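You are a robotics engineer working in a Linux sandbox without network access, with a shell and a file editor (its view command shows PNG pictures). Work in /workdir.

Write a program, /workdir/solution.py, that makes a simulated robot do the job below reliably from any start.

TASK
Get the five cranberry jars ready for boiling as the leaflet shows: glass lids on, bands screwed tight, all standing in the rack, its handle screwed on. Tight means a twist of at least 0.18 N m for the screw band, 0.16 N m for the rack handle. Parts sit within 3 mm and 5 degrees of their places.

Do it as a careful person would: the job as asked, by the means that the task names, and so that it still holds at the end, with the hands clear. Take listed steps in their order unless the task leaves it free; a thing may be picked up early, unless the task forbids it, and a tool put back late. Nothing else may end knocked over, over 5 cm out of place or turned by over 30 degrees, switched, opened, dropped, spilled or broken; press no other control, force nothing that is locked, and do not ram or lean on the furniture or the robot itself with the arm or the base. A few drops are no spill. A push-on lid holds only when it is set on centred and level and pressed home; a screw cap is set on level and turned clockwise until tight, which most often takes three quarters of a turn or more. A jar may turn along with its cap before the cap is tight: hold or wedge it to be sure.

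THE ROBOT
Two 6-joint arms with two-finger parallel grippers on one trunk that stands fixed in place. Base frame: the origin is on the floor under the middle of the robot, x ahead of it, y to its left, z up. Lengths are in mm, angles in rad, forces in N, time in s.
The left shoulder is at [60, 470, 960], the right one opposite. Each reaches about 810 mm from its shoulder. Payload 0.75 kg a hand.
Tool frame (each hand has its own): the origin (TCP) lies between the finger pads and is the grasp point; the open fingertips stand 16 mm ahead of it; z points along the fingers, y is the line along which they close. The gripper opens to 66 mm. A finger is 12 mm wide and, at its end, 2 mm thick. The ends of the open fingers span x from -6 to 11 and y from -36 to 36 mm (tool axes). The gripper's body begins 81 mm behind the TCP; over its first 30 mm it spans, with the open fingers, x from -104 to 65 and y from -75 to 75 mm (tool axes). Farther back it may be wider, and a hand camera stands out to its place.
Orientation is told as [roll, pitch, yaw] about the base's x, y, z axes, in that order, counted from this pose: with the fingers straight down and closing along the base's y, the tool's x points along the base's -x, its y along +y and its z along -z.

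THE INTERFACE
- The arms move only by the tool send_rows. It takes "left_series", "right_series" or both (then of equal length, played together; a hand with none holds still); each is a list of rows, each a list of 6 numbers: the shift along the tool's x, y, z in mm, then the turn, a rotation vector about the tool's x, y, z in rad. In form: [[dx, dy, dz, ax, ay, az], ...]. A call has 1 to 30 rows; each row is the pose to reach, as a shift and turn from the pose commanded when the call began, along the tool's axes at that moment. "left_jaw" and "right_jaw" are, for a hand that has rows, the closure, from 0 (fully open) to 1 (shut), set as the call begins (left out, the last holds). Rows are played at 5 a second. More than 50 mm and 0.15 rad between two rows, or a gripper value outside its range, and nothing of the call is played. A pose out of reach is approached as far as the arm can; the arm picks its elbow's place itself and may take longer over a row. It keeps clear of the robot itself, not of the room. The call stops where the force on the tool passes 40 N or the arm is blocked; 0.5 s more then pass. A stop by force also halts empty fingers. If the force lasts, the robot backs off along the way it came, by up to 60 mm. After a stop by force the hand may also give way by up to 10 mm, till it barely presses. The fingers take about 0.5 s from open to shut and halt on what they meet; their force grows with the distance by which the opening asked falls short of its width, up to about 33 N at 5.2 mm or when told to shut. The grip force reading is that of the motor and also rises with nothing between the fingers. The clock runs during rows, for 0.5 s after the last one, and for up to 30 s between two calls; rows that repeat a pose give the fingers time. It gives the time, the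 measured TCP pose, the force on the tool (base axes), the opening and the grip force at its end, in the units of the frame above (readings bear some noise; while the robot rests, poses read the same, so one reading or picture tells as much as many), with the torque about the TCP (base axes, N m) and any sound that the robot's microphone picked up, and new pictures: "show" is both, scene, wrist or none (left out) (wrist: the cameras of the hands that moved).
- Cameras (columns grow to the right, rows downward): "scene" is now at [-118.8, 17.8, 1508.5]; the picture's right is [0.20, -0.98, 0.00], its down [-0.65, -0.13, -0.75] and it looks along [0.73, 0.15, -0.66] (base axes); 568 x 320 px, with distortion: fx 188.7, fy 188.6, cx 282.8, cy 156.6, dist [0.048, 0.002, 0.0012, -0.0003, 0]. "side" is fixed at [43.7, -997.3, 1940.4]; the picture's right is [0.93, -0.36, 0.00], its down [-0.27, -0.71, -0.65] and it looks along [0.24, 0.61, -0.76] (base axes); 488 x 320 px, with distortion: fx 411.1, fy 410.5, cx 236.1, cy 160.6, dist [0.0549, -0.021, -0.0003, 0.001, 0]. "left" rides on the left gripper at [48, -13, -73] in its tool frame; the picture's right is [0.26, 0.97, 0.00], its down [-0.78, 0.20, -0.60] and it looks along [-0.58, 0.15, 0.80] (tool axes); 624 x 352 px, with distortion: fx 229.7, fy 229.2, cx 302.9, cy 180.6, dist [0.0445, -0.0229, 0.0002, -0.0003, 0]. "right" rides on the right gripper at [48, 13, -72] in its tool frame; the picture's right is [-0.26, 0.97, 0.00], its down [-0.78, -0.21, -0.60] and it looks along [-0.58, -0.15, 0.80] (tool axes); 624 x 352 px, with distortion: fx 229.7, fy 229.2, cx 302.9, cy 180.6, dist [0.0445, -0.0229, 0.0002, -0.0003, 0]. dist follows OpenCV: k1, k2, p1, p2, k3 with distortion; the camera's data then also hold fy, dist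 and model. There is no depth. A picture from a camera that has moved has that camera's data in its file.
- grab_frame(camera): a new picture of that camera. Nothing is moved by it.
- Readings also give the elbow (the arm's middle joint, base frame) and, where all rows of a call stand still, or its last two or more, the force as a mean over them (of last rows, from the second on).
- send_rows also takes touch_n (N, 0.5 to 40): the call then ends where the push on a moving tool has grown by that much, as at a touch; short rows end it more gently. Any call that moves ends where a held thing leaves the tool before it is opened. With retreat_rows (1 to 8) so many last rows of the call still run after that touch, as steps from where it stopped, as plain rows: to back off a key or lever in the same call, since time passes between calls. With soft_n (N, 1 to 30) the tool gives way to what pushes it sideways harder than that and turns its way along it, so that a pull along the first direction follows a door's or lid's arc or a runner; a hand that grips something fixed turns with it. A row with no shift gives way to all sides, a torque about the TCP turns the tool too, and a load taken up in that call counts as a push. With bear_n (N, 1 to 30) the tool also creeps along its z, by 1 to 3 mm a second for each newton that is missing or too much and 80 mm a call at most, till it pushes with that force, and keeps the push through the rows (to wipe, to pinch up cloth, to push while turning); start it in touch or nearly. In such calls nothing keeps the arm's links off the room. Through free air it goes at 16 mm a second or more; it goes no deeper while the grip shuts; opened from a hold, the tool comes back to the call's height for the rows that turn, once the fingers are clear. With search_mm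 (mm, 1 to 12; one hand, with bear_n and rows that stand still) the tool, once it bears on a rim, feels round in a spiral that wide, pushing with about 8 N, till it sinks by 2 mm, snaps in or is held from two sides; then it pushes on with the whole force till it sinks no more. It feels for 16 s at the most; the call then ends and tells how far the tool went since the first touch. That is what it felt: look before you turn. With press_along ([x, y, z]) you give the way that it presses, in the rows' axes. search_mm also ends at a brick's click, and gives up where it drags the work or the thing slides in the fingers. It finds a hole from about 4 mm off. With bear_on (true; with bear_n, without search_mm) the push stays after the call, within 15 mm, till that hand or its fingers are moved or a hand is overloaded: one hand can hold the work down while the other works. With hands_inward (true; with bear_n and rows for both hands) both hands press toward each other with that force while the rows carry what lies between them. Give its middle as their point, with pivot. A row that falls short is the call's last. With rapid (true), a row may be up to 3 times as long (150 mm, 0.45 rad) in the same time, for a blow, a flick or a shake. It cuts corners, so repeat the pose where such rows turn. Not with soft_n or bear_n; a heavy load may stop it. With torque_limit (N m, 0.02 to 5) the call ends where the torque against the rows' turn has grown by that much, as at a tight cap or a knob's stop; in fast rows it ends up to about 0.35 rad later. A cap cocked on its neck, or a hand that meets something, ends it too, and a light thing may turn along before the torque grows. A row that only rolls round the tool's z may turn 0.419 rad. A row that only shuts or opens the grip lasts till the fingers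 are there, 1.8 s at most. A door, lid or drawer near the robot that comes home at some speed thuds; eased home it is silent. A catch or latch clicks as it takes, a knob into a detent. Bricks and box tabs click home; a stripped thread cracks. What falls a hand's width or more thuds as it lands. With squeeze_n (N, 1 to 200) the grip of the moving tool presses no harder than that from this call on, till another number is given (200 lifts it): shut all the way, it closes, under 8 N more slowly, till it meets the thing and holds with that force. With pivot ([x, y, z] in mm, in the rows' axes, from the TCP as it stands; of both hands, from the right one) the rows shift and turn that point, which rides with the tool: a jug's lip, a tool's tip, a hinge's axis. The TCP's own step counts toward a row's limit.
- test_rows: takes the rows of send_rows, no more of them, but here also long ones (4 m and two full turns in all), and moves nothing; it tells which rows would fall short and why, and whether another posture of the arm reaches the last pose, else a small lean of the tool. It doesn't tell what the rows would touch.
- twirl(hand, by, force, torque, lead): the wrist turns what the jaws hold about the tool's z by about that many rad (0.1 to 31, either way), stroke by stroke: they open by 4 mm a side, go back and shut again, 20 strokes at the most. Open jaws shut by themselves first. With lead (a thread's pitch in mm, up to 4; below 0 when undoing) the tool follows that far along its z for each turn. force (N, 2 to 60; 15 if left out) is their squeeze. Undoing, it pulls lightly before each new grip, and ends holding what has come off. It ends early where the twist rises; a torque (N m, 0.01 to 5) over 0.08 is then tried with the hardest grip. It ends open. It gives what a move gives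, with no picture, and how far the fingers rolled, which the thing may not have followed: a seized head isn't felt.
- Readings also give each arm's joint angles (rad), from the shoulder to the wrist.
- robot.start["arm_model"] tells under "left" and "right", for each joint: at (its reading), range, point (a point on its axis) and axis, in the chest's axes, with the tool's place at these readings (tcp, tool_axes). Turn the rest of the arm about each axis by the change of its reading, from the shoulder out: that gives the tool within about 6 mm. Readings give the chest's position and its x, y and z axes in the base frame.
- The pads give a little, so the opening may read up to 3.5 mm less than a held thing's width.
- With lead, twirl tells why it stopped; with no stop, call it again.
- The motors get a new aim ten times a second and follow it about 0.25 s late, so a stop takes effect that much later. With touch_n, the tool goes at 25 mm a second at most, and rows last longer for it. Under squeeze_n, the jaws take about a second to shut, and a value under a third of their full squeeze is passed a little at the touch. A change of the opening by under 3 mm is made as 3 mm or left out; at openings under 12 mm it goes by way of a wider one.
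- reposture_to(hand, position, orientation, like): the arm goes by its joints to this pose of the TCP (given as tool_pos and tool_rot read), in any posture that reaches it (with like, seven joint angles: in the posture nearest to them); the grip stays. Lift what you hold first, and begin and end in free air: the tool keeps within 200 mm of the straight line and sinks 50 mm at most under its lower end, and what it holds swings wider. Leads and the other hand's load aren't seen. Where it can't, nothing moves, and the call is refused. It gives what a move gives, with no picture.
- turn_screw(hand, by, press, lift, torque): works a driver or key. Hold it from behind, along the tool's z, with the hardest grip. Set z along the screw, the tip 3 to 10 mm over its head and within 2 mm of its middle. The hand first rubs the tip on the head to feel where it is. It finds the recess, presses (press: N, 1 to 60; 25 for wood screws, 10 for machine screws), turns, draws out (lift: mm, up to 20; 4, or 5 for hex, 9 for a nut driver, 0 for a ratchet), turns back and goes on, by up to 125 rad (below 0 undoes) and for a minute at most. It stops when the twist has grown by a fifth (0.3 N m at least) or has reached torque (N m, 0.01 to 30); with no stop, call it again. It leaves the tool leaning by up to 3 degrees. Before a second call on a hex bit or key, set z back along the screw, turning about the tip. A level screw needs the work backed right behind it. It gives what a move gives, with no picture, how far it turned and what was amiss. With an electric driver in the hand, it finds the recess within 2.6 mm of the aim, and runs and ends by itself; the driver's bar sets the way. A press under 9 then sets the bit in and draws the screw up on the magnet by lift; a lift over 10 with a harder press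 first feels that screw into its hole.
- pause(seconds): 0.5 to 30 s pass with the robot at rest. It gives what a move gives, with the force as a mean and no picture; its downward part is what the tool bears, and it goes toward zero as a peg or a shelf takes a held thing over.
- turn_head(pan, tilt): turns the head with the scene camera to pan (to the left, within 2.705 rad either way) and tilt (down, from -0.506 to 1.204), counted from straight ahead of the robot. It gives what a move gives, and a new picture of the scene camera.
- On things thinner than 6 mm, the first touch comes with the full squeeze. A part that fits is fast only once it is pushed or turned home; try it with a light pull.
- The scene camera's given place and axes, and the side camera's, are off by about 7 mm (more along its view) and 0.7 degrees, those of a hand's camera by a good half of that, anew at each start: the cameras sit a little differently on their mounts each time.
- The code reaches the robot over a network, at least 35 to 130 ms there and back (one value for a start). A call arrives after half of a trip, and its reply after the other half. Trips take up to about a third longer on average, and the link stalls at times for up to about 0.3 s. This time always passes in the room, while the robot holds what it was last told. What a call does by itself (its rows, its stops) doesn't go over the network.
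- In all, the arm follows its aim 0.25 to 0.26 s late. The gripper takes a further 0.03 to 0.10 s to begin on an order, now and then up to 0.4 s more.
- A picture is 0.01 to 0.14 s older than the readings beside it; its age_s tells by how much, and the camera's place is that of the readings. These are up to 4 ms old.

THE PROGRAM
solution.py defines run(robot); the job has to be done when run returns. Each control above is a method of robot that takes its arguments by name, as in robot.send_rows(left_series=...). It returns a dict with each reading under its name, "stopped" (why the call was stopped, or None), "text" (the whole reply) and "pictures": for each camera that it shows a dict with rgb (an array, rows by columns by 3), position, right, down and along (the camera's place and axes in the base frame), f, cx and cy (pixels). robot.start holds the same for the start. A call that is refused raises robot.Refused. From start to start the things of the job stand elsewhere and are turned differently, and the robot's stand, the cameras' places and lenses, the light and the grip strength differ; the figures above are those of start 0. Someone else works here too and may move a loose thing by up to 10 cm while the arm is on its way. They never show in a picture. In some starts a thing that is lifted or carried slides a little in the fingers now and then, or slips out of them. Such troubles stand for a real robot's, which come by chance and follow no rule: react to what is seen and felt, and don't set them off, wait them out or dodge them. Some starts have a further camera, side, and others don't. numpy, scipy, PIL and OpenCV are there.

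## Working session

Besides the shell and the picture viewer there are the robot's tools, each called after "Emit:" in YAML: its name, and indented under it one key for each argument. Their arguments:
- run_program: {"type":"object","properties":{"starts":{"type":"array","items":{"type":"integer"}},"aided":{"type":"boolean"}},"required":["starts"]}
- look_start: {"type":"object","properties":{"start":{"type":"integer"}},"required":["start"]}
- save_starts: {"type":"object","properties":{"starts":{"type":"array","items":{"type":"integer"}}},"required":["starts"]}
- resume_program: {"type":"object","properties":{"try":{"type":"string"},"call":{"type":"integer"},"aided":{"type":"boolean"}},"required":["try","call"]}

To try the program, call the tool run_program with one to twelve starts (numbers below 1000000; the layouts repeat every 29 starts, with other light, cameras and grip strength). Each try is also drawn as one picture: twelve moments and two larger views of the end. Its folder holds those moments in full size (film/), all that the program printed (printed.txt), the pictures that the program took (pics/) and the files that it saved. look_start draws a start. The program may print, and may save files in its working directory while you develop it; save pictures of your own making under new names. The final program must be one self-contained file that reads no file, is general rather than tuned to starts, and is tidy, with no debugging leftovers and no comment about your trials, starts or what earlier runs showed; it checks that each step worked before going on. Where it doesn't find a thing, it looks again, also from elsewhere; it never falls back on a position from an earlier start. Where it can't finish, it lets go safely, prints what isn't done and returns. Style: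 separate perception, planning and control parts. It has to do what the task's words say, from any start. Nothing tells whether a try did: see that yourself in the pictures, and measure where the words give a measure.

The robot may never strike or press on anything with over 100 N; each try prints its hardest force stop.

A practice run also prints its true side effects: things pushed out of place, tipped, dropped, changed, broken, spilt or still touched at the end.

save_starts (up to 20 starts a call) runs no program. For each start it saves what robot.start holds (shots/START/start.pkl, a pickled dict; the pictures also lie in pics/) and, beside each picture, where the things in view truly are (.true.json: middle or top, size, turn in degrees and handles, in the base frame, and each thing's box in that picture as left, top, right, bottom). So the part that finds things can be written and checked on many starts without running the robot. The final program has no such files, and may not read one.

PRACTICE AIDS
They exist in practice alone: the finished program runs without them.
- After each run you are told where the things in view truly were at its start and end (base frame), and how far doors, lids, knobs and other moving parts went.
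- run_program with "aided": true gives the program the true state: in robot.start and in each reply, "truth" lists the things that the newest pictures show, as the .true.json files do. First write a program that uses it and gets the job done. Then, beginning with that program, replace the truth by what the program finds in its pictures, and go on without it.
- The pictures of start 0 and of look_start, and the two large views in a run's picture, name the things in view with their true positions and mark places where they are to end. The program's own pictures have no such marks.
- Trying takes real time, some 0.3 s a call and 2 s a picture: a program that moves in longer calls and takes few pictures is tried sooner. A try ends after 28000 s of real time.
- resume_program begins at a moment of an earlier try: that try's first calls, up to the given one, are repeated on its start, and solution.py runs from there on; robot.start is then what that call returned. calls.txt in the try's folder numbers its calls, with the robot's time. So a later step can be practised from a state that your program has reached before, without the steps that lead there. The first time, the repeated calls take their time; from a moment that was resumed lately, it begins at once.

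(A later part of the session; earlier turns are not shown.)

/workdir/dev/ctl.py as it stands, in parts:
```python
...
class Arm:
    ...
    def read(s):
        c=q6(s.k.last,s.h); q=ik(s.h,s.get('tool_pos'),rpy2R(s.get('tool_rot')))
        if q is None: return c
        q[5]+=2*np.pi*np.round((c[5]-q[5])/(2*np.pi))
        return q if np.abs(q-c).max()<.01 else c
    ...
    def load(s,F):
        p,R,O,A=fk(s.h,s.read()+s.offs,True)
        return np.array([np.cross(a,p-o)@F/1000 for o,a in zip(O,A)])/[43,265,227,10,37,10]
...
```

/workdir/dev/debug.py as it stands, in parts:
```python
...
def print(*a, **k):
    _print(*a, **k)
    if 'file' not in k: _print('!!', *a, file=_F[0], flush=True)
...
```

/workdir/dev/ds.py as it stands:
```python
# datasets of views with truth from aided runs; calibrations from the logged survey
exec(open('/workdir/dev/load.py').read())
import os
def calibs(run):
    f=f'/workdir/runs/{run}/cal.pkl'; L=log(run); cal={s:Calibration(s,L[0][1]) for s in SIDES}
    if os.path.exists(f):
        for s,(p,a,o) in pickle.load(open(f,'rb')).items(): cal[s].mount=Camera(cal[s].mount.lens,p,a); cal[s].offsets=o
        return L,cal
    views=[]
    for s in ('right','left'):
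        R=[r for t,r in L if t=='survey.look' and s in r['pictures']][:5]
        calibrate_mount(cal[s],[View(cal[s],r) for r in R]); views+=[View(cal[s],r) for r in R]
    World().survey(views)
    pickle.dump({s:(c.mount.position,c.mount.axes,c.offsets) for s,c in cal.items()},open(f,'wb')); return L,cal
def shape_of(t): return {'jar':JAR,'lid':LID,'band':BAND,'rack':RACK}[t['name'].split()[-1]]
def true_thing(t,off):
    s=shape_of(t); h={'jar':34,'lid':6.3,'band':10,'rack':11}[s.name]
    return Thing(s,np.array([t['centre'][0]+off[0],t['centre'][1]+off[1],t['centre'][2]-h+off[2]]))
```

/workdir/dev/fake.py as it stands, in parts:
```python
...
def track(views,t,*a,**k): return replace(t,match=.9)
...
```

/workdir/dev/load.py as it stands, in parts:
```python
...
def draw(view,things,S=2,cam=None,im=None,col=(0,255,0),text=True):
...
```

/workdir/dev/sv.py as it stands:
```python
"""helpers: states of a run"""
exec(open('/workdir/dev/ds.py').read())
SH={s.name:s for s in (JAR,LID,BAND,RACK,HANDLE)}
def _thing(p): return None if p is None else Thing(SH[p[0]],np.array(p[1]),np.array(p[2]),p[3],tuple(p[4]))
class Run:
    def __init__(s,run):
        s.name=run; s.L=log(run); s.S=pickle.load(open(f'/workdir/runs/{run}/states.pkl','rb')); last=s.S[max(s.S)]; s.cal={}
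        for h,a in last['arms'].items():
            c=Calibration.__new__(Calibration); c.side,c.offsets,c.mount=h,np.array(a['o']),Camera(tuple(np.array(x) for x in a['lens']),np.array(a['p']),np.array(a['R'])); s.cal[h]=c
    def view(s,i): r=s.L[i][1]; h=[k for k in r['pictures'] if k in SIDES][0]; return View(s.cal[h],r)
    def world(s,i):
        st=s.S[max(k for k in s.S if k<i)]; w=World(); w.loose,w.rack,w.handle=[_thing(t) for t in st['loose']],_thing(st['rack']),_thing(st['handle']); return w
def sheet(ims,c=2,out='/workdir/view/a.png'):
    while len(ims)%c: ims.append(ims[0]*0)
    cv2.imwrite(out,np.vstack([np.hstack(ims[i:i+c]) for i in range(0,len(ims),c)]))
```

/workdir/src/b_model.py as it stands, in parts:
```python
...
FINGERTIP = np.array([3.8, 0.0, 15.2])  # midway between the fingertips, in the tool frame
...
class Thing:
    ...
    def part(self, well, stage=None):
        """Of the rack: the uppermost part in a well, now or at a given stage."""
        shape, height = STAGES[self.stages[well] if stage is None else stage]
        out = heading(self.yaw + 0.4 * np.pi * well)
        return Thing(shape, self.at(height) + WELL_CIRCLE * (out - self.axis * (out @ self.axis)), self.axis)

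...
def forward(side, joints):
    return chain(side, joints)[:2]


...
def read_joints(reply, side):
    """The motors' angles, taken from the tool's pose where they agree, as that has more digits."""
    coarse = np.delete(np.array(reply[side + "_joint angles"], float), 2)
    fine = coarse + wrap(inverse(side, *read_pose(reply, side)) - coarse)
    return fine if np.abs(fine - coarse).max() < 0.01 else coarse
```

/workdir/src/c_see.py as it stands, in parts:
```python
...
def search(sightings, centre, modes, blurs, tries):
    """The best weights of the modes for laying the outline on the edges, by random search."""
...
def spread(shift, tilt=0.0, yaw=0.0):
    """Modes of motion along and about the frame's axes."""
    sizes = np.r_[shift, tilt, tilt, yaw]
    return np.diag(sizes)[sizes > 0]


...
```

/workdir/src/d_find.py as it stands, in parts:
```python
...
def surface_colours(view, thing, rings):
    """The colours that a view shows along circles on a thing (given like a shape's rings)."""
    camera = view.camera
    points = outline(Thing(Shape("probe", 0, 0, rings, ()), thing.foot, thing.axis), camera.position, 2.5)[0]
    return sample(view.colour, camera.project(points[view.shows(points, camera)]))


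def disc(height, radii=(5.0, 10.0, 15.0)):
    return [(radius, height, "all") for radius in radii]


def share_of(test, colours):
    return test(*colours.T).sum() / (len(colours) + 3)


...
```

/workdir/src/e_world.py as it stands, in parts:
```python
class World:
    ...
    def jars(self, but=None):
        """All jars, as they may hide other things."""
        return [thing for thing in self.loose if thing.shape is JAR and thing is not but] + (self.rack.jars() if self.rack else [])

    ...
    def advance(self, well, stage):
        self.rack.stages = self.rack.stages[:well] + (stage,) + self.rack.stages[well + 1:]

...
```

```bash
cd /workdir; t(){ awk -v a=$2 -v b=$3 '{ if ($1 ~ /^[0-9]+$/) n=$1; if (n>=a && n<=b) print }' runs/$1/trace.txt | sed -E 's/ t[0-9]+\([0-9]+\) / /; s/(tighten_band|fit_handle|screw_tight|fetch_handle)\.//g; s/ +/ /g; s/\[ /[/g; s/ \]/]/g; s/\. / /g; s/\.\]/]/g; s/0\.([0-9]{2,3})/.\1/g; s/ tip//; s/STOP stopped in/STOP/' | cut -c1-175; }; t 019_start2 372 440
```

```text
372 r locate_handle.take_arm.park n13 [287.9 -440.1 1001.7] z(-.011 -.003) q6 .03 F [-0 1 -2] Tz -.06 w 65.8 
373 l locate_handle.look n11 [619.7 420.5 983.1] z(.124 -.017) q6 -.61 F [-10 0 -4] Tz .09 w 65.8 PIC 
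374 l locate_handle.look n15 [616.2 399.8 979.6] z(.133 -.011) q6 .82 F [11 -2 3] Tz -.07 w 65.8 PIC 
 handle None
375 l locate_handle.views_around.look n23 [540.5 522.6 959.2] z(.000 -.003) q6 -1.49 F [8 1 0] Tz .08 w 65.8 PIC 
 handle handle [628.1 406.9 748.9] ax(.013 -.018) m.45
376 l look n16 [625.2 405.3 901.5] z(-.006 -.001) q6 .10 F [-11 2 -2] Tz -.01 w 65.8 PIC 
377 l pick_up.take.move n5 [625.8 407.6 862.5] z(.011 -.003) q6 .11 F [0 -0 2] Tz -.05 w 65.8 
378 l pick_up.take.lower n6 [625.2 410.5 851.9] z(-.004 .011) q6 .11 F [-6 0 -0] Tz -.09 w 65.8 
 lower off [-0.9 0.7 -1.5]
379 l pick_up.take.grip n3 [625.4 410.7 852] z(-.004 .011) q6 .11 F [-9 1 -0] Tz -.04 w 32.6 
380 l shift.move n4 [624.7 410.9 882] z(-.008 .011) q6 .11 F [0 0 -3] Tz -.01 w 32.6 
381 l insert.aim_at_stud.look n25 [283.7 157.2 944.2] z(-.008 .008) q6 2.97 F [1 1 -3] Tz -.08 w 32.6 PIC 
382 l insert.aim_at_stud.look n7 [301 6.6 947.9] z(.002 .001) q6 2.98 F [-4 7 -3] Tz -.09 w 32.6 PIC 
 held handle [0.3 0 118.7] ax(-.002 .000) m.59 -> handle [-1.9 -0.9 118.5] ax(.011 .008) m.36 est [300.4 11.7 906.6]
 rack True rack [299.5 6.7 744.8] ax(-.006 .000) m.57 yaw2.7 | true [297.0, 9.0, 756.0] tilt 0
383 l insert n7 [300.5 0.7 879] z(-.007 -.015) q6 2.97 F [0 -0 1] Tz .04 w 32.6 
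384 l insert.lower n8 [300.8 0.1 867.2] z(-.006 -.005) q6 2.97 F [-3 5 5] Tz -.07 w 32.6 
 lower off [0.5 -1.3 4.6]
385 l insert.hoist n3 [300.8 0.4 879.4] z(.001 -.018) q6 2.97 F [3 -5 -3] Tz 0.0 w 32.6 
386 l insert.lower n8 [301.3 -0.5 867.2] z(-.002 -.007) q6 2.97 F [0 -2 6] Tz -.03 w 32.6 
 lower off [1.5 -2.2 4.6]
387 l insert.hoist n3 [300 2.2 876.5] z(-.005 -.005) q6 2.97 F [2 -2 -3] Tz -.03 w 32.6 
388 l insert.lower n7 [301.8 -0 867.3] z(-.000 -.007) q6 2.97 F [-2 5 5] Tz 0.0 w 32.6 
 lower off [2.1 -1.6 4.7]
389 l insert.hoist n3 [301.9 0.1 878] z(.008 -.018) q6 2.97 F [2 -4 -2] Tz -.02 w 32.6 
390 l insert.aim_at_stud.look n12 [280.3 152 945.9] z(-.008 -.008) q6 2.96 F [2 -4 -1] Tz .06 w 32.6 PIC 
391 l insert.aim_at_stud.look n7 [301.8 2.8 949.3] z(-.005 -.014) q6 2.97 F [-3 7 -3] Tz -.06 w 32.6 PIC 
 held handle [-1.9 -0.9 118.5] ax(.011 .008) m.36 -> handle [-1.8 -1.7 117.8] ax(.013 .016) m.44 est [301.3 7.1 908.7]
 rack True rack [299.5 6.8 745.2] ax(-.006 .001) m.56 yaw2.8 | true [297.0, 9.0, 756.0] tilt 0
392 l insert n7 [300.7 3 878.9] z(-.007 -.014) q6 2.97 F [-0 -0 1] Tz .07 w 32.6 
393 l insert.lower n8 [300.7 1.9 862.5] z(-.015 -.006) q6 2.97 F [0 -0 1] Tz .09 w 32.6 
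 lower off [0.2 0.2 0.1]
394 l stroke.press n3 [301 4.4 859.1] z(-.018 .003) q6 2.97 F [0 2 9] Tz .04 w 32.6 
395 l stroke.roll n11 [299 9.2 858.3] z(-.015 -.001) q6 .23 F [2 -4 9] Tz 0.1 w 32.6 
396 l stroke.roll n11 [302.6 6 857.2] z(-.020 .005) q6 -2.45 F [1 -0 7] Tz .13 w 32.6 
397 l stroke.relax n2 [302.5 5.9 857.2] z(-.019 .006) q6 -2.45 F [-1 1 -4] Tz .02 w 32.6 
 stroke (np.float64(5.423541214342228), False)
398 l press n3 [302.4 5.9 857.2] z(-.020 .007) q6 -2.45 F [0 1 -13] Tz .02 w 32.6 
399 l relax n2 [302.5 5.9 857.2] z(-.019 .006) q6 -2.45 F [2 -4 -1] Tz 0.0 w 32.6 
400 l grip n2 [302.1 6.6 857.3] z(-.022 .009) q6 -2.45 F [-1 2 -1] Tz -.03 w 56.6 
401 l wind_back.roll n7 [296.5 11 857.7] z(-.021 .007) q6 .21 F [-1 2 -1] Tz -.06 w 56.6 
402 l wind_back.roll n7 [299.2 3 857.9] z(-.022 .002) q6 2.90 F [1 -2 -0] Tz -.08 w 56.6 
403 l grip n3 [300.8 3 858] z(-.018 -.001) q6 2.90 F [4 -7 0] Tz -.03 w 32.6 
404 l stroke.press n3 [300.8 3.1 858] z(-.017 -.001) q6 2.90 F [2 -4 4] Tz -.05 w 32.6 
405 l stroke.roll n11 [298.2 10.8 857.3] z(-.014 .002) q6 .17 F [3 -4 6] Tz .12 w 32.6 
406 l stroke.roll n11 [303.8 5.5 857] z(-.012 .003) q6 -2.45 F [0 -2 1] Tz .06 w 32.6 
407 l stroke.relax n2 [303.7 5.4 856.9] z(-.013 .001) q6 -2.45 F [-0 1 -0] Tz -.02 w 32.6 
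 stroke (np.float64(5.354299908830031), False)
408 l grip n2 [303.3 6 857] z(-.015 .006) q6 -2.45 F [-2 2 -1] Tz -.02 w 56.6 
409 l wind_back.roll n7 [297.3 10.3 857.4] z(-.017 .002) q6 .21 F [0 1 -1] Tz -.08 w 56.6 
410 l wind_back.roll n7 [300.8 1.9 857.5] z(-.012 -.006) q6 2.90 F [2 -4 0] Tz -.06 w 56.6 
411 l trim n2 [300.6 2.5 856.4] z(-.012 -.003) q6 2.91 F [4 -6 0] Tz -.05 w 56.6 
412 l grip n3 [300.7 2.9 856.2] z(-.012 -.003) q6 2.91 F [2 -4 0] Tz .05 w 32.6 
413 l stroke.press n3 [300.7 3 856.2] z(-.012 -.002) q6 2.91 F [0 2 1] Tz .04 w 32.6 
414 l stroke.roll n11 [297.8 11 855.8] z(-.014 .006) q6 .17 F [0 -1 4] Tz .08 w 32.6 
415 l stroke.roll n11 [304 5.4 855.6] z(-.015 .002) q6 -2.45 F [2 -2 4] Tz .12 w 32.6 
416 l stroke.relax n2 [303.8 5.4 855.6] z(-.015 .002) q6 -2.45 F [1 -2 0] Tz -.04 w 32.6 
 stroke (np.float64(5.358349400606659), False)
417 l grip n2 [303.6 5.7 855.6] z(-.016 .005) q6 -2.45 F [0 -1 -1] Tz -.02 w 56.6 
418 l wind_back.roll n7 [297 11 856.6] z(-.021 .006) q6 .21 F [-0 -0 0] Tz -.07 w 56.6 
419 l wind_back.roll n7 [299.5 3.7 856.7] z(-.022 .004) q6 2.90 F [1 -2 -1] Tz -.05 w 56.6 
420 l grip n3 [300.7 4 856.6] z(-.020 .003) q6 2.91 F [1 -0 -1] Tz -0.1 w 32.6 
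421 l stroke.press n3 [300.8 4 856.6] z(-.017 .001) q6 2.91 F [2 -4 8] Tz -.04 w 32.6 
422 l stroke.roll n11 [298 10.3 855.9] z(-.014 -.001) q6 .19 F [0 -1 1] Tz -.41 w 32.6 STOP row 11 (left hand): the torque grew by the amount asked; the commanded pose is now 
423 l stroke.relax n2 [297.7 10.4 856] z(-.015 -.000) q6 .20 F [-1 1 -11] Tz -.36 w 32.6 
424 l stroke.press n3 [297.9 10.4 856] z(-.012 -.001) q6 .20 F [1 -1 0] Tz -0.2 w 32.6 
425 l stroke.roll n12 [298.2 10.5 856] z(-.012 -.001) q6 .14 F [1 -1 1] Tz -.34 w 32.6 STOP row 4 (left hand): the torque grew by the amount asked; the commanded pose is now t
426 l stroke.relax n2 [298 10.6 856] z(-.013 .000) q6 .14 F [1 -1 -7] Tz -0.3 w 32.6 
 stroke (np.float64(2.768401259414327), True)
427 l let_go.grip n2 [297.6 10.1 856.3] z(-.015 -.004) q6 .15 F [0 -0 -2] Tz -.09 w 65.6 
428 l let_go n5 [299.2 9.3 912.6] z(-.003 -.018) q6 .15 F [-0 0 -3] Tz -.08 w 65.6 PIC 
429 l leave.grip n2 [299.3 8.8 913.5] z(-.003 -.018) q6 .15 F [0 1 -3] Tz -.06 w 65.6 
430 l leave.park n18 [281.7 439.2 1001.9] z(-.011 .001) q6 .13 F [1 -2 -1] Tz .06 w 65.6 
431 r leave.grip n2 [289.7 -441.5 1006] z(.002 -.002) q6 .02 F [-0 -1 -0] Tz -.01 w 65.8 
!! Done: five closed jars stand in the rack, and its handle is on.
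```

View /workdir/runs/019_start2/film.png

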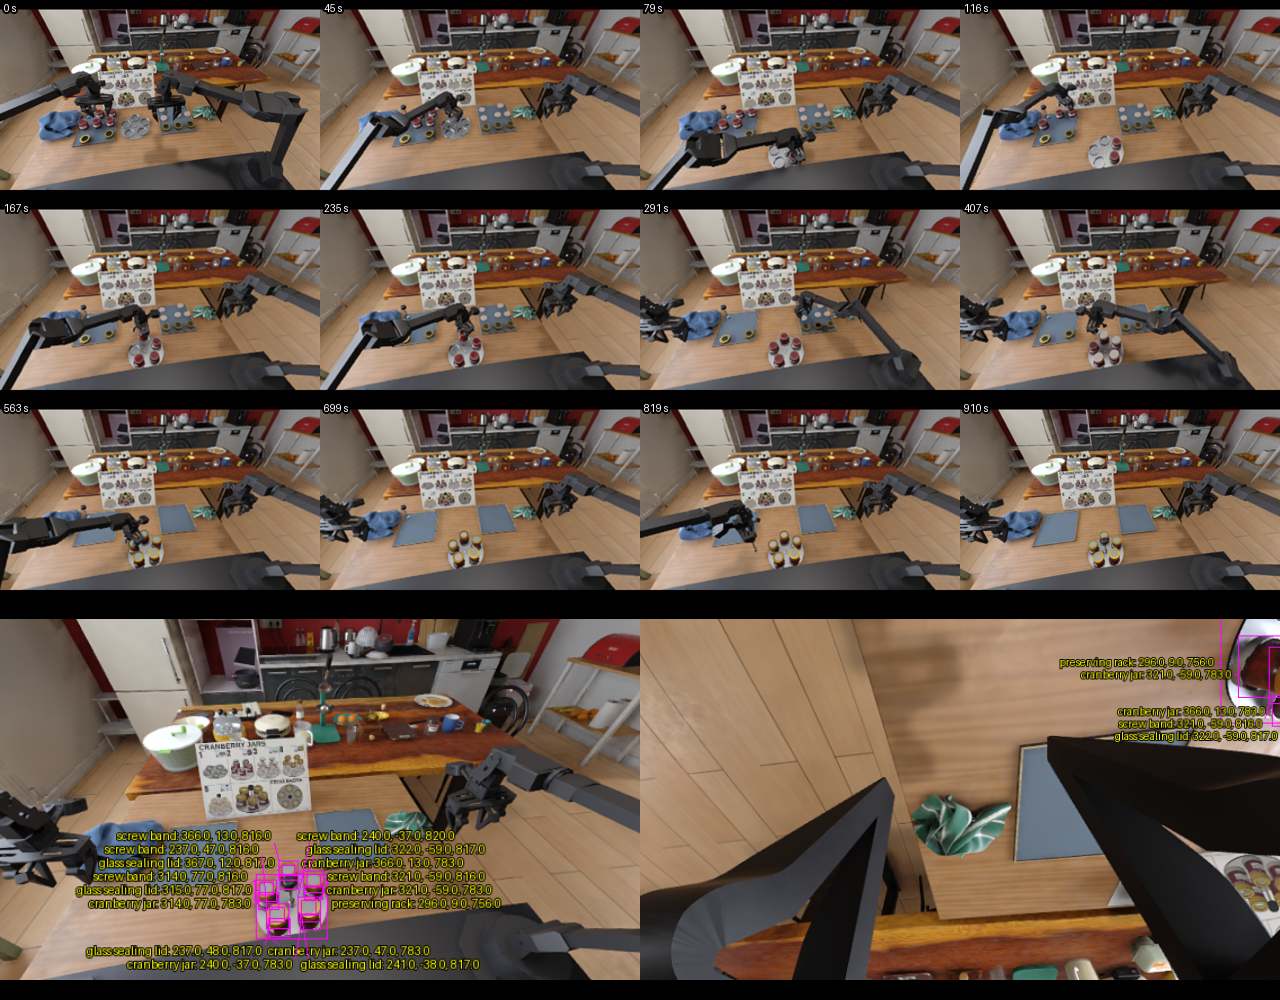

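```bash
cd /workdir; cat > dev/strokes.py <<'E'
exec(open('/workdir/dev/sv.py').read())
for run in sys.argv[1:]:
    R=Run(run); line=''
    for i,(t,r) in enumerate(R.L):
        if not t.startswith('tighten_band'): continue
        kw=pickle.load(open(f'/workdir/runs/{run}/log.pkl','rb')) if 'KW' not in globals() or KW[0]!=run else KW[1]; KW=(run,kw)
        h='left' if 'left_series' in kw[i][1] else 'right'; q=read_joints(r,h); p,A=forward(h,q+R.cal[h].offsets); z=(p+A@FINGERTIP)[2]; n=t.split('.')[-1]
        if t.endswith('take.grip'): print(line); line='%d %s gf%.0f z%.1f w%.1f'%(i,h[0],r[h+'_grasp_force'],z,r[h+'_grip_width']); q6=q[5]
        elif n=='press': line+=' |P z%.1f F%.0f w%.1f'%(z,r[h+'_wrist_force'][2],r[h+'_grip_width'])
        elif t.endswith('stroke.roll'): line+=' R%.1f z%.1f F%.0f T%.2f w%.1f%s'%(abs(q[5]-q6),z,r[h+'_wrist_force'][2],r[h+'_wrist_torque'][2],r[h+'_grip_width'],'!' if r['stopped'] else '')
        elif t.endswith('screw_tight.grip') and r[h+'_grip_width']<60: line+='\n      regrip z%.1f w%.1f'%(z,r[h+'_grip_width'])
        q6=q[5]
    print(line)
E
python3 dev/strokes.py 019_start2; cat runs/011_start1/printed.txt | cut -c1-200 | head -50
```

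```text
264 l gf25 z817.4 w54.6 |P z812.7 F22 w53.4 R2.7 z810.8 F18 T0.08 w53.4 R2.7 z807.4 F17 T0.09 w53.4
      regrip z808.0 w54.2 |P z804.5 F17 w53.9 R2.6 z800.2 F1 T-0.12 w53.8! |P z800.2 F16 w53.6 R0.4 z798.5 F0 T-0.20 w53.6!
286 l gf25 z819.4 w54.7 |P z813.8 F22 w53.6 R2.7 z812.2 F18 T0.08 w53.6 R2.7 z809.8 F17 T0.11 w53.6
      regrip z810.3 w54.2 |P z806.7 F17 w53.9 R2.6 z802.5 F0 T-0.08 w53.8! |P z802.3 F13 w53.8 R0.1 z802.3 F-0 T-0.02 w53.8!
308 l gf25 z817.7 w53.6 |P z817.1 F28 w53.8 R2.7 z813.7 F22 T0.08 w53.6 R2.7 z811.6 F23 T0.11 w53.6
      regrip z812.4 w54.2 |P z808.6 F17 w53.8 R2.7 z806.5 F-0 T-0.02 w53.8! |P z806.3 F15 w53.8 R0.1 z806.2 F-0 T-0.06 w53.8!
331 r gf26 z818.8 w55.4 |P z809.2 F17 w56.0 R2.7 z804.0 F13 T0.23 w53.6 R2.5 z801.6 F8 T0.22 w52.6
      regrip z801.6 w53.4 |P z798.0 F17 w53.0 R0.6 z796.3 F2 T-0.12 w52.6! |P z796.3 F17 w52.6 R0.1 z796.3 F1 T-0.15 w52.6!
354 r gf25 z819.2 w53.6 |P z819.0 F26 w53.6 R2.7 z816.8 F23 T0.07 w53.6 R2.5 z814.2 F22 T0.02 w53.6
      regrip z814.5 w54.6 |P z809.9 F15 w54.7 R2.7 z806.6 F11 T0.13 w53.8 R0.7 z806.0 F1 T-0.09 w53.8! |P z805.7 F16 w53.8 R0.0 z805.8 F2 T-0.16 w53.8!
```

```bash
cd /workdir; python3 - <<'E'
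import pickle,re,collections
for run in ('019_start2','019_start12','019_start22'):
    L=pickle.load(open(f'runs/{run}/log.pkl','rb'))
    for i,(t,k,r) in enumerate(L):
        x=r.get('text','')
        if i and re.search('reach|body|sound|heard|short|click|thud|crack',x): print(run,i,t[-30:],[l for l in x.split('\n') if re.search('reach|body|sound|heard|short|click|thud|crack',l)][0][:200])
L=pickle.load(open(f'runs/019_start2/log.pkl','rb'))
print(L[332][2]['text'][:1200])
E
python3 dev/lp.py 019_start2 328 348 261 281 136 190 -c 2 -s 1.6 --crop 130 110 500 352
```

```text
clock: 715.9
left_tool_pos: [283.4, 442.3, 1015.5]
left_tool_rot: [0.007, 0.032, -0.028]
left_wrist_force: [0.9, -0.8, 0.1]
left_wrist_torque: [-0.02, -0.03, 0.06]
left_grip_width: 65.8
left_grasp_force: 0.1
left_joint angles: [0.127, -0.41, 0.0, 2.128, -0.003, 1.457, 0.099]
left_elbow: [-5.0, 477.9, 1258.9]
right_tool_pos: [241.1, -35.9, 823.8]
right_tool_rot: [0.045, -0.006, -2.229]
right_wrist_force: [2.2, 6.4, 16.8]
right_wrist_torque: [0.04, 0.03, -0.04]
right_grip_width: 56.0
right_grasp_force: 24.5
right_joint angles: [1.194, 0.586, 0.0, 1.52, -0.049, 1.051, -2.838]
right_elbow: [140.0, -268.8, 1177.0]
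right joints allow a turn about the tool's z of: [5.76, -0.175]
chest position: [-0.1, 0.1, 960.3]
chest axes: [[1.0, 0.0, 0.0001], [0.0, 1.0, -0.0001], [-0.0001, 0.0001, 1.0]]
head pan, tilt: [-0.143, 0.693]
```

View /workdir/view/a.png

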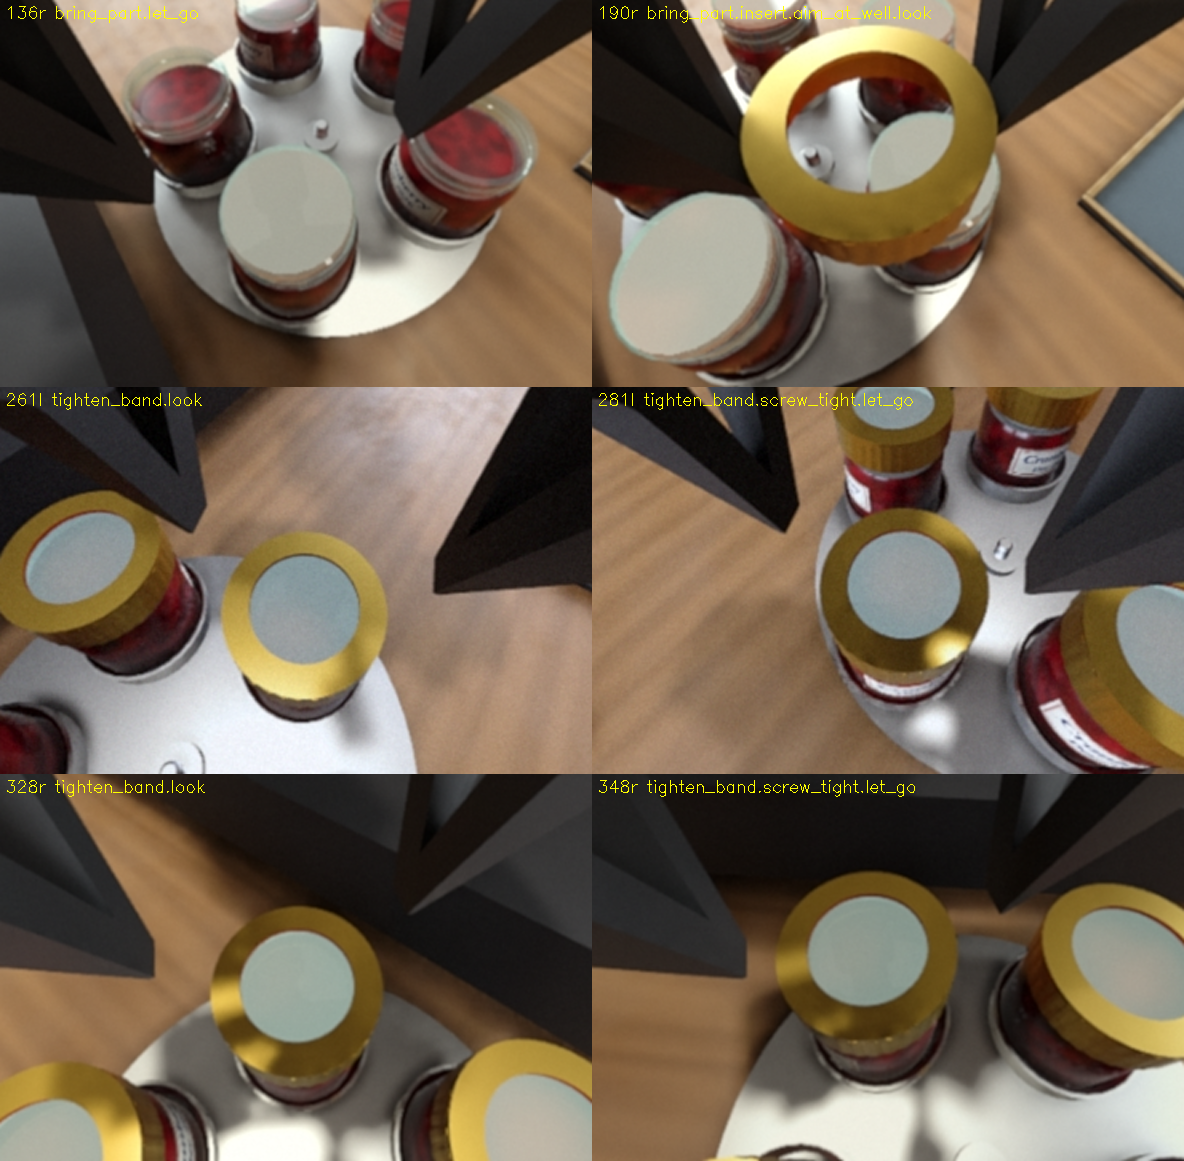

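```bash
cd /workdir; grep -A1 -E 'tighten_band.*PIC' runs/019_start2/trace.txt | grep part | cut -c1-130; cat > dev/t45.py <<'E'
exec(open('/workdir/dev/sv.py').read())
R=Run('019_start2'); ims=[]
for i,well in ((136,3),(190,3),(192,3),(174+1,0)):
    v=R.view(i); w=R.world(i); w.advance(well,2)
    fit=track([v],w.rack.part(well),spread([2.5,2.5,2.5],.04),(3,1.5),w.rack.jars(but=well),least=.4)
    print(i,fit.match,fit.foot,share_of(pale,surface_colours(v,fit,disc(12.8))),share_of(golden,surface_colours(v,fit,disc(12.8,(21.,)))))
    ims.append(draw(v,[fit],S=3,text=False)[400:1056,350:1250])
sheet([cv2.resize(x,None,fx=.75,fy=.75,interpolation=cv2.INTER_AREA) for x in ims])
E
python3 dev/t45.py
```

```text
    part 1 band [321.6  75.1 811.6] ax(0.002 -0.008) m0.72 rel [ 1.2 -2.4 -0.8] | true [318.0, 76.0, 821.0] tilt 0
    part 1 band [318.7  76.3 806.6] ax(0.011 -0.013) m0.66 rel [-1.7 -1.2 -0.8] | true [315.0, 78.0, 816.0] tilt 0
    part 2 band [240.9  45.8 811.6] ax(0.003 -0.003) m0.79 rel [-0.8 -1.9 -0.7] | true [238.0, 47.0, 821.0] tilt 0
    part 2 band [241.3  46.4 806.2] ax(0.006 -0.000) m0.70 rel [-0.5 -1.4 -1.1] | true [238.0, 48.0, 816.0] tilt 0
    part 0 band [373.   10.9 811.7] ax(0.005 -0.001) m0.74 rel [ 0.1 -1.1 -0.6] | true [369.0, 12.0, 821.0] tilt 0
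    part 0 band [370.9  11.6 806.1] ax(-0.013 -0.003) m0.79 rel [-2.  -0.4 -1.2] | true [367.0, 13.0, 816.0] tilt 0
    part 3 band [244.2 -33.  812.7] ax(0.004 -0.007) m0.63 rel [-1.6  3.2  0.5] | true [242.0, -35.0, 821.0] tilt 0
    part 3 band [243.2 -35.  811.7] ax(0.025 -0.001) m0.71 rel [-2.6  1.2  4.5] | true [241.0, -37.0, 820.0] tilt 0
349 r t748(2105) tighten_band.check_part.look_for_rack.look n25 tip [291.1  -6.1 960.4] z(-0.003 0.001) q6 0.02 F [-4. -7. -2.] Tz
    part 4 band [325.4 -57.  812.2] ax(0.004 -0.001) m0.63 rel [-0.9  0.9 -0.2] | true [323.0, -58.0, 821.0] tilt 0
    part 4 band [324.1 -58.1 807. ] ax(-0.021 -0.017) m0.73 rel [-2.3 -0.2 -0.4] | true [322.0, -59.0, 816.0] tilt 0
136 0.33613967870008205 [244.18 -35.63 812.77] 0.961038961038961 0.0
190 0.7543654873987998 [245.05 -34.27 810.35] 0.961038961038961 0.0
192 0.7678889826491898 [244.53 -33.57 809.25] 0.961038961038961 0.0
175 0.5248837969286098 [371.35  12.78 810.79] 0.961038961038961 0.0
```

View /workdir/view/a.png

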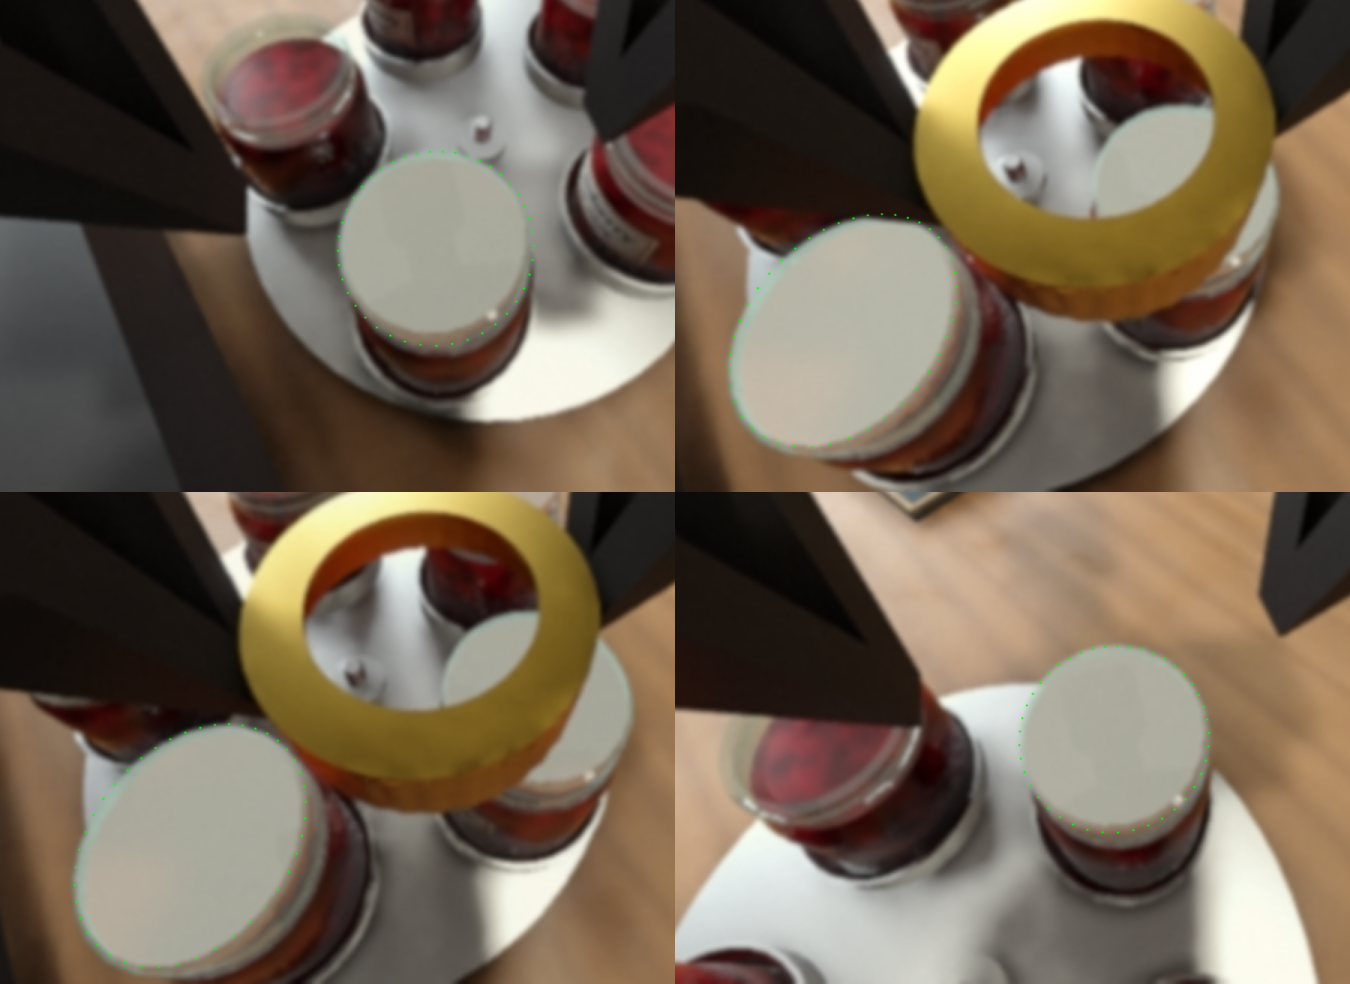

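```bash
cd /workdir && ls && wc -l src/*.py && cat src/a_head.py src/b_model.py
```

```text
dev
pics
runs
shots
solution.py
src
start0
view
   15 src/a_head.py
  153 src/b_model.py
  294 src/c_see.py
  219 src/d_find.py
  105 src/e_world.py
  226 src/f_plan.py
  190 src/g_arm.py
  430 src/h_job.py
 1632 total
"""Get five cranberry jars ready for boiling.

In the leaflet's order: the rack is drawn within reach, the jars go into its wells, then come the
glass lids, the screw bands and the handle. The file has four parts: the model of robot and
things, perception, planning and control. Lengths are in mm, angles in rad, in the base frame.
"""
from collections import namedtuple
from dataclasses import dataclass, field, replace

import cv2
import numpy as np
from scipy import ndimage
from scipy.optimize import least_squares
from scipy.spatial.transform import Rotation

# ======================================================================================
# Model: the robot and the things
# ======================================================================================

X, Y, UP = np.eye(3)
FLAT = np.array([1.0, 1.0, 0.0])
SIDES = ("left", "right")
OUTWARD = {"left": 1.0, "right": -1.0}  # sign of y on each arm's side
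SHOULDER = {side: np.array([60.0, 470.0 * OUTWARD[side], 960.0]) for side in SIDES}
UPPER_ARM = np.array([60.0, 0.0, 300.0])
FOREARM, HAND = 300.0, 200.0
FINGERTIP = np.array([3.8, 0.0, 15.2])  # midway between the fingertips, in the tool frame

TABLE, TRAY = 745.0, 751.0  # heights of the table top and of the trays' floors
WORKSPACE = (np.array([175.0, -560.0]), np.array([680.0, 640.0]))

# A round thing: its size, the circles that show as edges (radius, height over the foot, which
# part of the circle shows) and the walls that show as silhouettes (radius, from, to).
Shape = namedtuple("Shape", "name radius height rings walls")
JAR = Shape("jar", 27.0, 68.0,
            ((24.4, 68.0, "far"), (21.3, 68.0, "near"), (24.4, 54.2, "all"), (27.0, 45.5, "facing"),
             (26.3, 2.0, "facing")),
            ((27.0, 4.0, 45.0),))
LID = Shape("lid", 24.7, 12.8, ((24.5, 12.8, "all"),), ())
BAND = Shape("band", 28.3, 19.5, ((28.3, 19.5, "all"), (18.5, 19.4, "all"), (28.1, 0.0, "facing")),
             ((28.2, 2.0, 18.0),))
WELL = Shape("well", 30.3, 21.0, ((30.3, 20.7, "all"), (28.0, 4.5, "far"), (30.0, 3.5, "facing")), ())
RACK = Shape("rack", 104.0, 21.0, ((104.0, 3.5, "all"), (11.0, 3.5, "facing")), ())
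HANDLE = Shape("handle", 16.7, 124.0,
               ((9.0, 0.0, "bottom"), (9.0, 20.0, "top"), (16.5, 100.5, "bottom"), (16.0, 123.0, "top")),
               ((9.0, 1.0, 19.0), (4.0, 24.0, 96.0), (16.7, 103.0, 120.0)))
KNOB = 112.0  # from the mouth of the handle's socket to the middle of its knob
WELL_CIRCLE = 71.5  # distance of the wells from the rack's stud

# What is uppermost in a well at each stage of the work, and its foot's height over the rack's.
EMPTY, FILLED, COVERED, BANDED, TIGHT = range(5)
STAGES = ((WELL, 0.0), (JAR, 4.0), (LID, 66.0), (BAND, 66.0), (BAND, 61.0))


@dataclass(eq=False)
class Thing:
    """A thing as it was last seen. The handle's foot is the mouth of its socket."""
    shape: Shape
    foot: np.ndarray
    axis: np.ndarray = field(default_factory=UP.copy)
    yaw: float = 0.0
    stages: tuple = (EMPTY,) * 5  # of the rack's wells
    match: float = 0.0  # the share of its outline that the pictures confirmed

    def at(self, height):
        return self.foot + height * self.axis

    def part(self, well, stage=None):
        """Of the rack: the uppermost part in a well, now or at a given stage."""
        shape, height = STAGES[self.stages[well] if stage is None else stage]
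        out = heading(self.yaw + 0.4 * np.pi * well)
        return Thing(shape, self.at(height) + WELL_CIRCLE * (out - self.axis * (out @ self.axis)), self.axis)

    def jars(self, but=None):
        """Of the rack: the jars that stand in it."""
        return [self.part(well, FILLED) for well in range(5) if self.stages[well] != EMPTY and well != but]

    def in_frame(self, position, axes):
        return replace(self, foot=(self.foot - position) @ axes, axis=self.axis @ axes)

    def from_frame(self, position, axes):
        return replace(self, foot=position + axes @ self.foot, axis=axes @ self.axis)


def unit(vector):
    return vector / (np.linalg.norm(vector, axis=-1, keepdims=True) + 1e-12)


def turn(rotation_vector):
    return Rotation.from_rotvec(rotation_vector).as_matrix()


def turn_of(matrix):
    return Rotation.from_matrix(matrix).as_rotvec()


def heading(angle):
    return np.array([np.cos(angle), np.sin(angle), 0.0])


def bearing(vector):
    return float(np.arctan2(vector[1], vector[0]))


def gap(a, b):
    """Distance between two points, seen from above."""
    return float(np.hypot(a[0] - b[0], a[1] - b[1]))


def wrap(angle, period=2 * np.pi):
    return (angle + period / 2) % period - period / 2


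def fingers_down(yaw, lean=0.0, toward=0.0):
    """Tool axes for fingers that point down, leaning by `lean` to the compass angle `toward`."""
    return turn(-lean * heading(toward + np.pi / 2)) @ turn(yaw * UP) @ np.diag([-1.0, 1.0, -1.0])


def chain(side, joints):
    """TCP, tool axes, and a point on each joint's axis with its direction."""
    spin = -OUTWARD[side]
    local = np.array([spin * UP, Y, Y, spin * UP, Y, spin * UP])
    frames = [np.eye(3)]
    for step in turn(local * np.asarray(joints)[:, None]):
        frames.append(frames[-1] @ step)
    elbow = SHOULDER[side] + frames[2] @ UPPER_ARM
    wrist = elbow + FOREARM * frames[3][:, 2]
    points = np.array([SHOULDER[side], SHOULDER[side], elbow, wrist, wrist, wrist])
    axes = np.array([frame @ axis for frame, axis in zip(frames, local)])
    return wrist + HAND * frames[6][:, 2], frames[6], points, axes


def forward(side, joints):
    return chain(side, joints)[:2]


def jacobian(side, joints, point):
    """How a point that rides with the tool moves with each joint (3 x 6)."""
    _, _, points, axes = chain(side, joints)
    return np.cross(axes, point - points).T


def inverse(side, position, axes):
    """Joint angles for a tool pose; the arm is stretched toward a pose that is out of reach."""
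    spin, upper = -OUTWARD[side], np.linalg.norm(UPPER_ARM)
    wrist = position - HAND * axes[:, 2] - SHOULDER[side]
    span = min(np.linalg.norm(wrist), upper + FOREARM - 0.5)
    crank = np.arctan2(UPPER_ARM[0], UPPER_ARM[2])
    lift = (np.arctan2(np.hypot(wrist[0], wrist[1]), wrist[2]) - crank
            - np.arccos((upper ** 2 + span ** 2 - FOREARM ** 2) / (2 * upper * span)))
    elbow = np.pi + crank - np.arccos((upper ** 2 + FOREARM ** 2 - span ** 2) / (2 * upper * FOREARM))
    rest = (turn(bearing(wrist) * UP) @ turn((lift + elbow) * Y)).T @ axes
    return np.array([spin * bearing(wrist), lift, elbow, spin * np.arctan2(rest[1, 2], rest[0, 2]),
                     np.arccos(np.clip(rest[2, 2], -1, 1)), spin * np.arctan2(rest[2, 1], -rest[2, 0])])


def read_pose(reply, side):
    axes = Rotation.from_euler("xyz", reply[side + "_tool_rot"]).as_matrix() @ fingers_down(0.0)
    return np.array(reply[side + "_tool_pos"], float), axes


def read_joints(reply, side):
    """The motors' angles, taken from the tool's pose where they agree, as that has more digits."""
    coarse = np.delete(np.array(reply[side + "_joint angles"], float), 2)
    fine = coarse + wrap(inverse(side, *read_pose(reply, side)) - coarse)
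    return fine if np.abs(fine - coarse).max() < 0.01 else coarse
```

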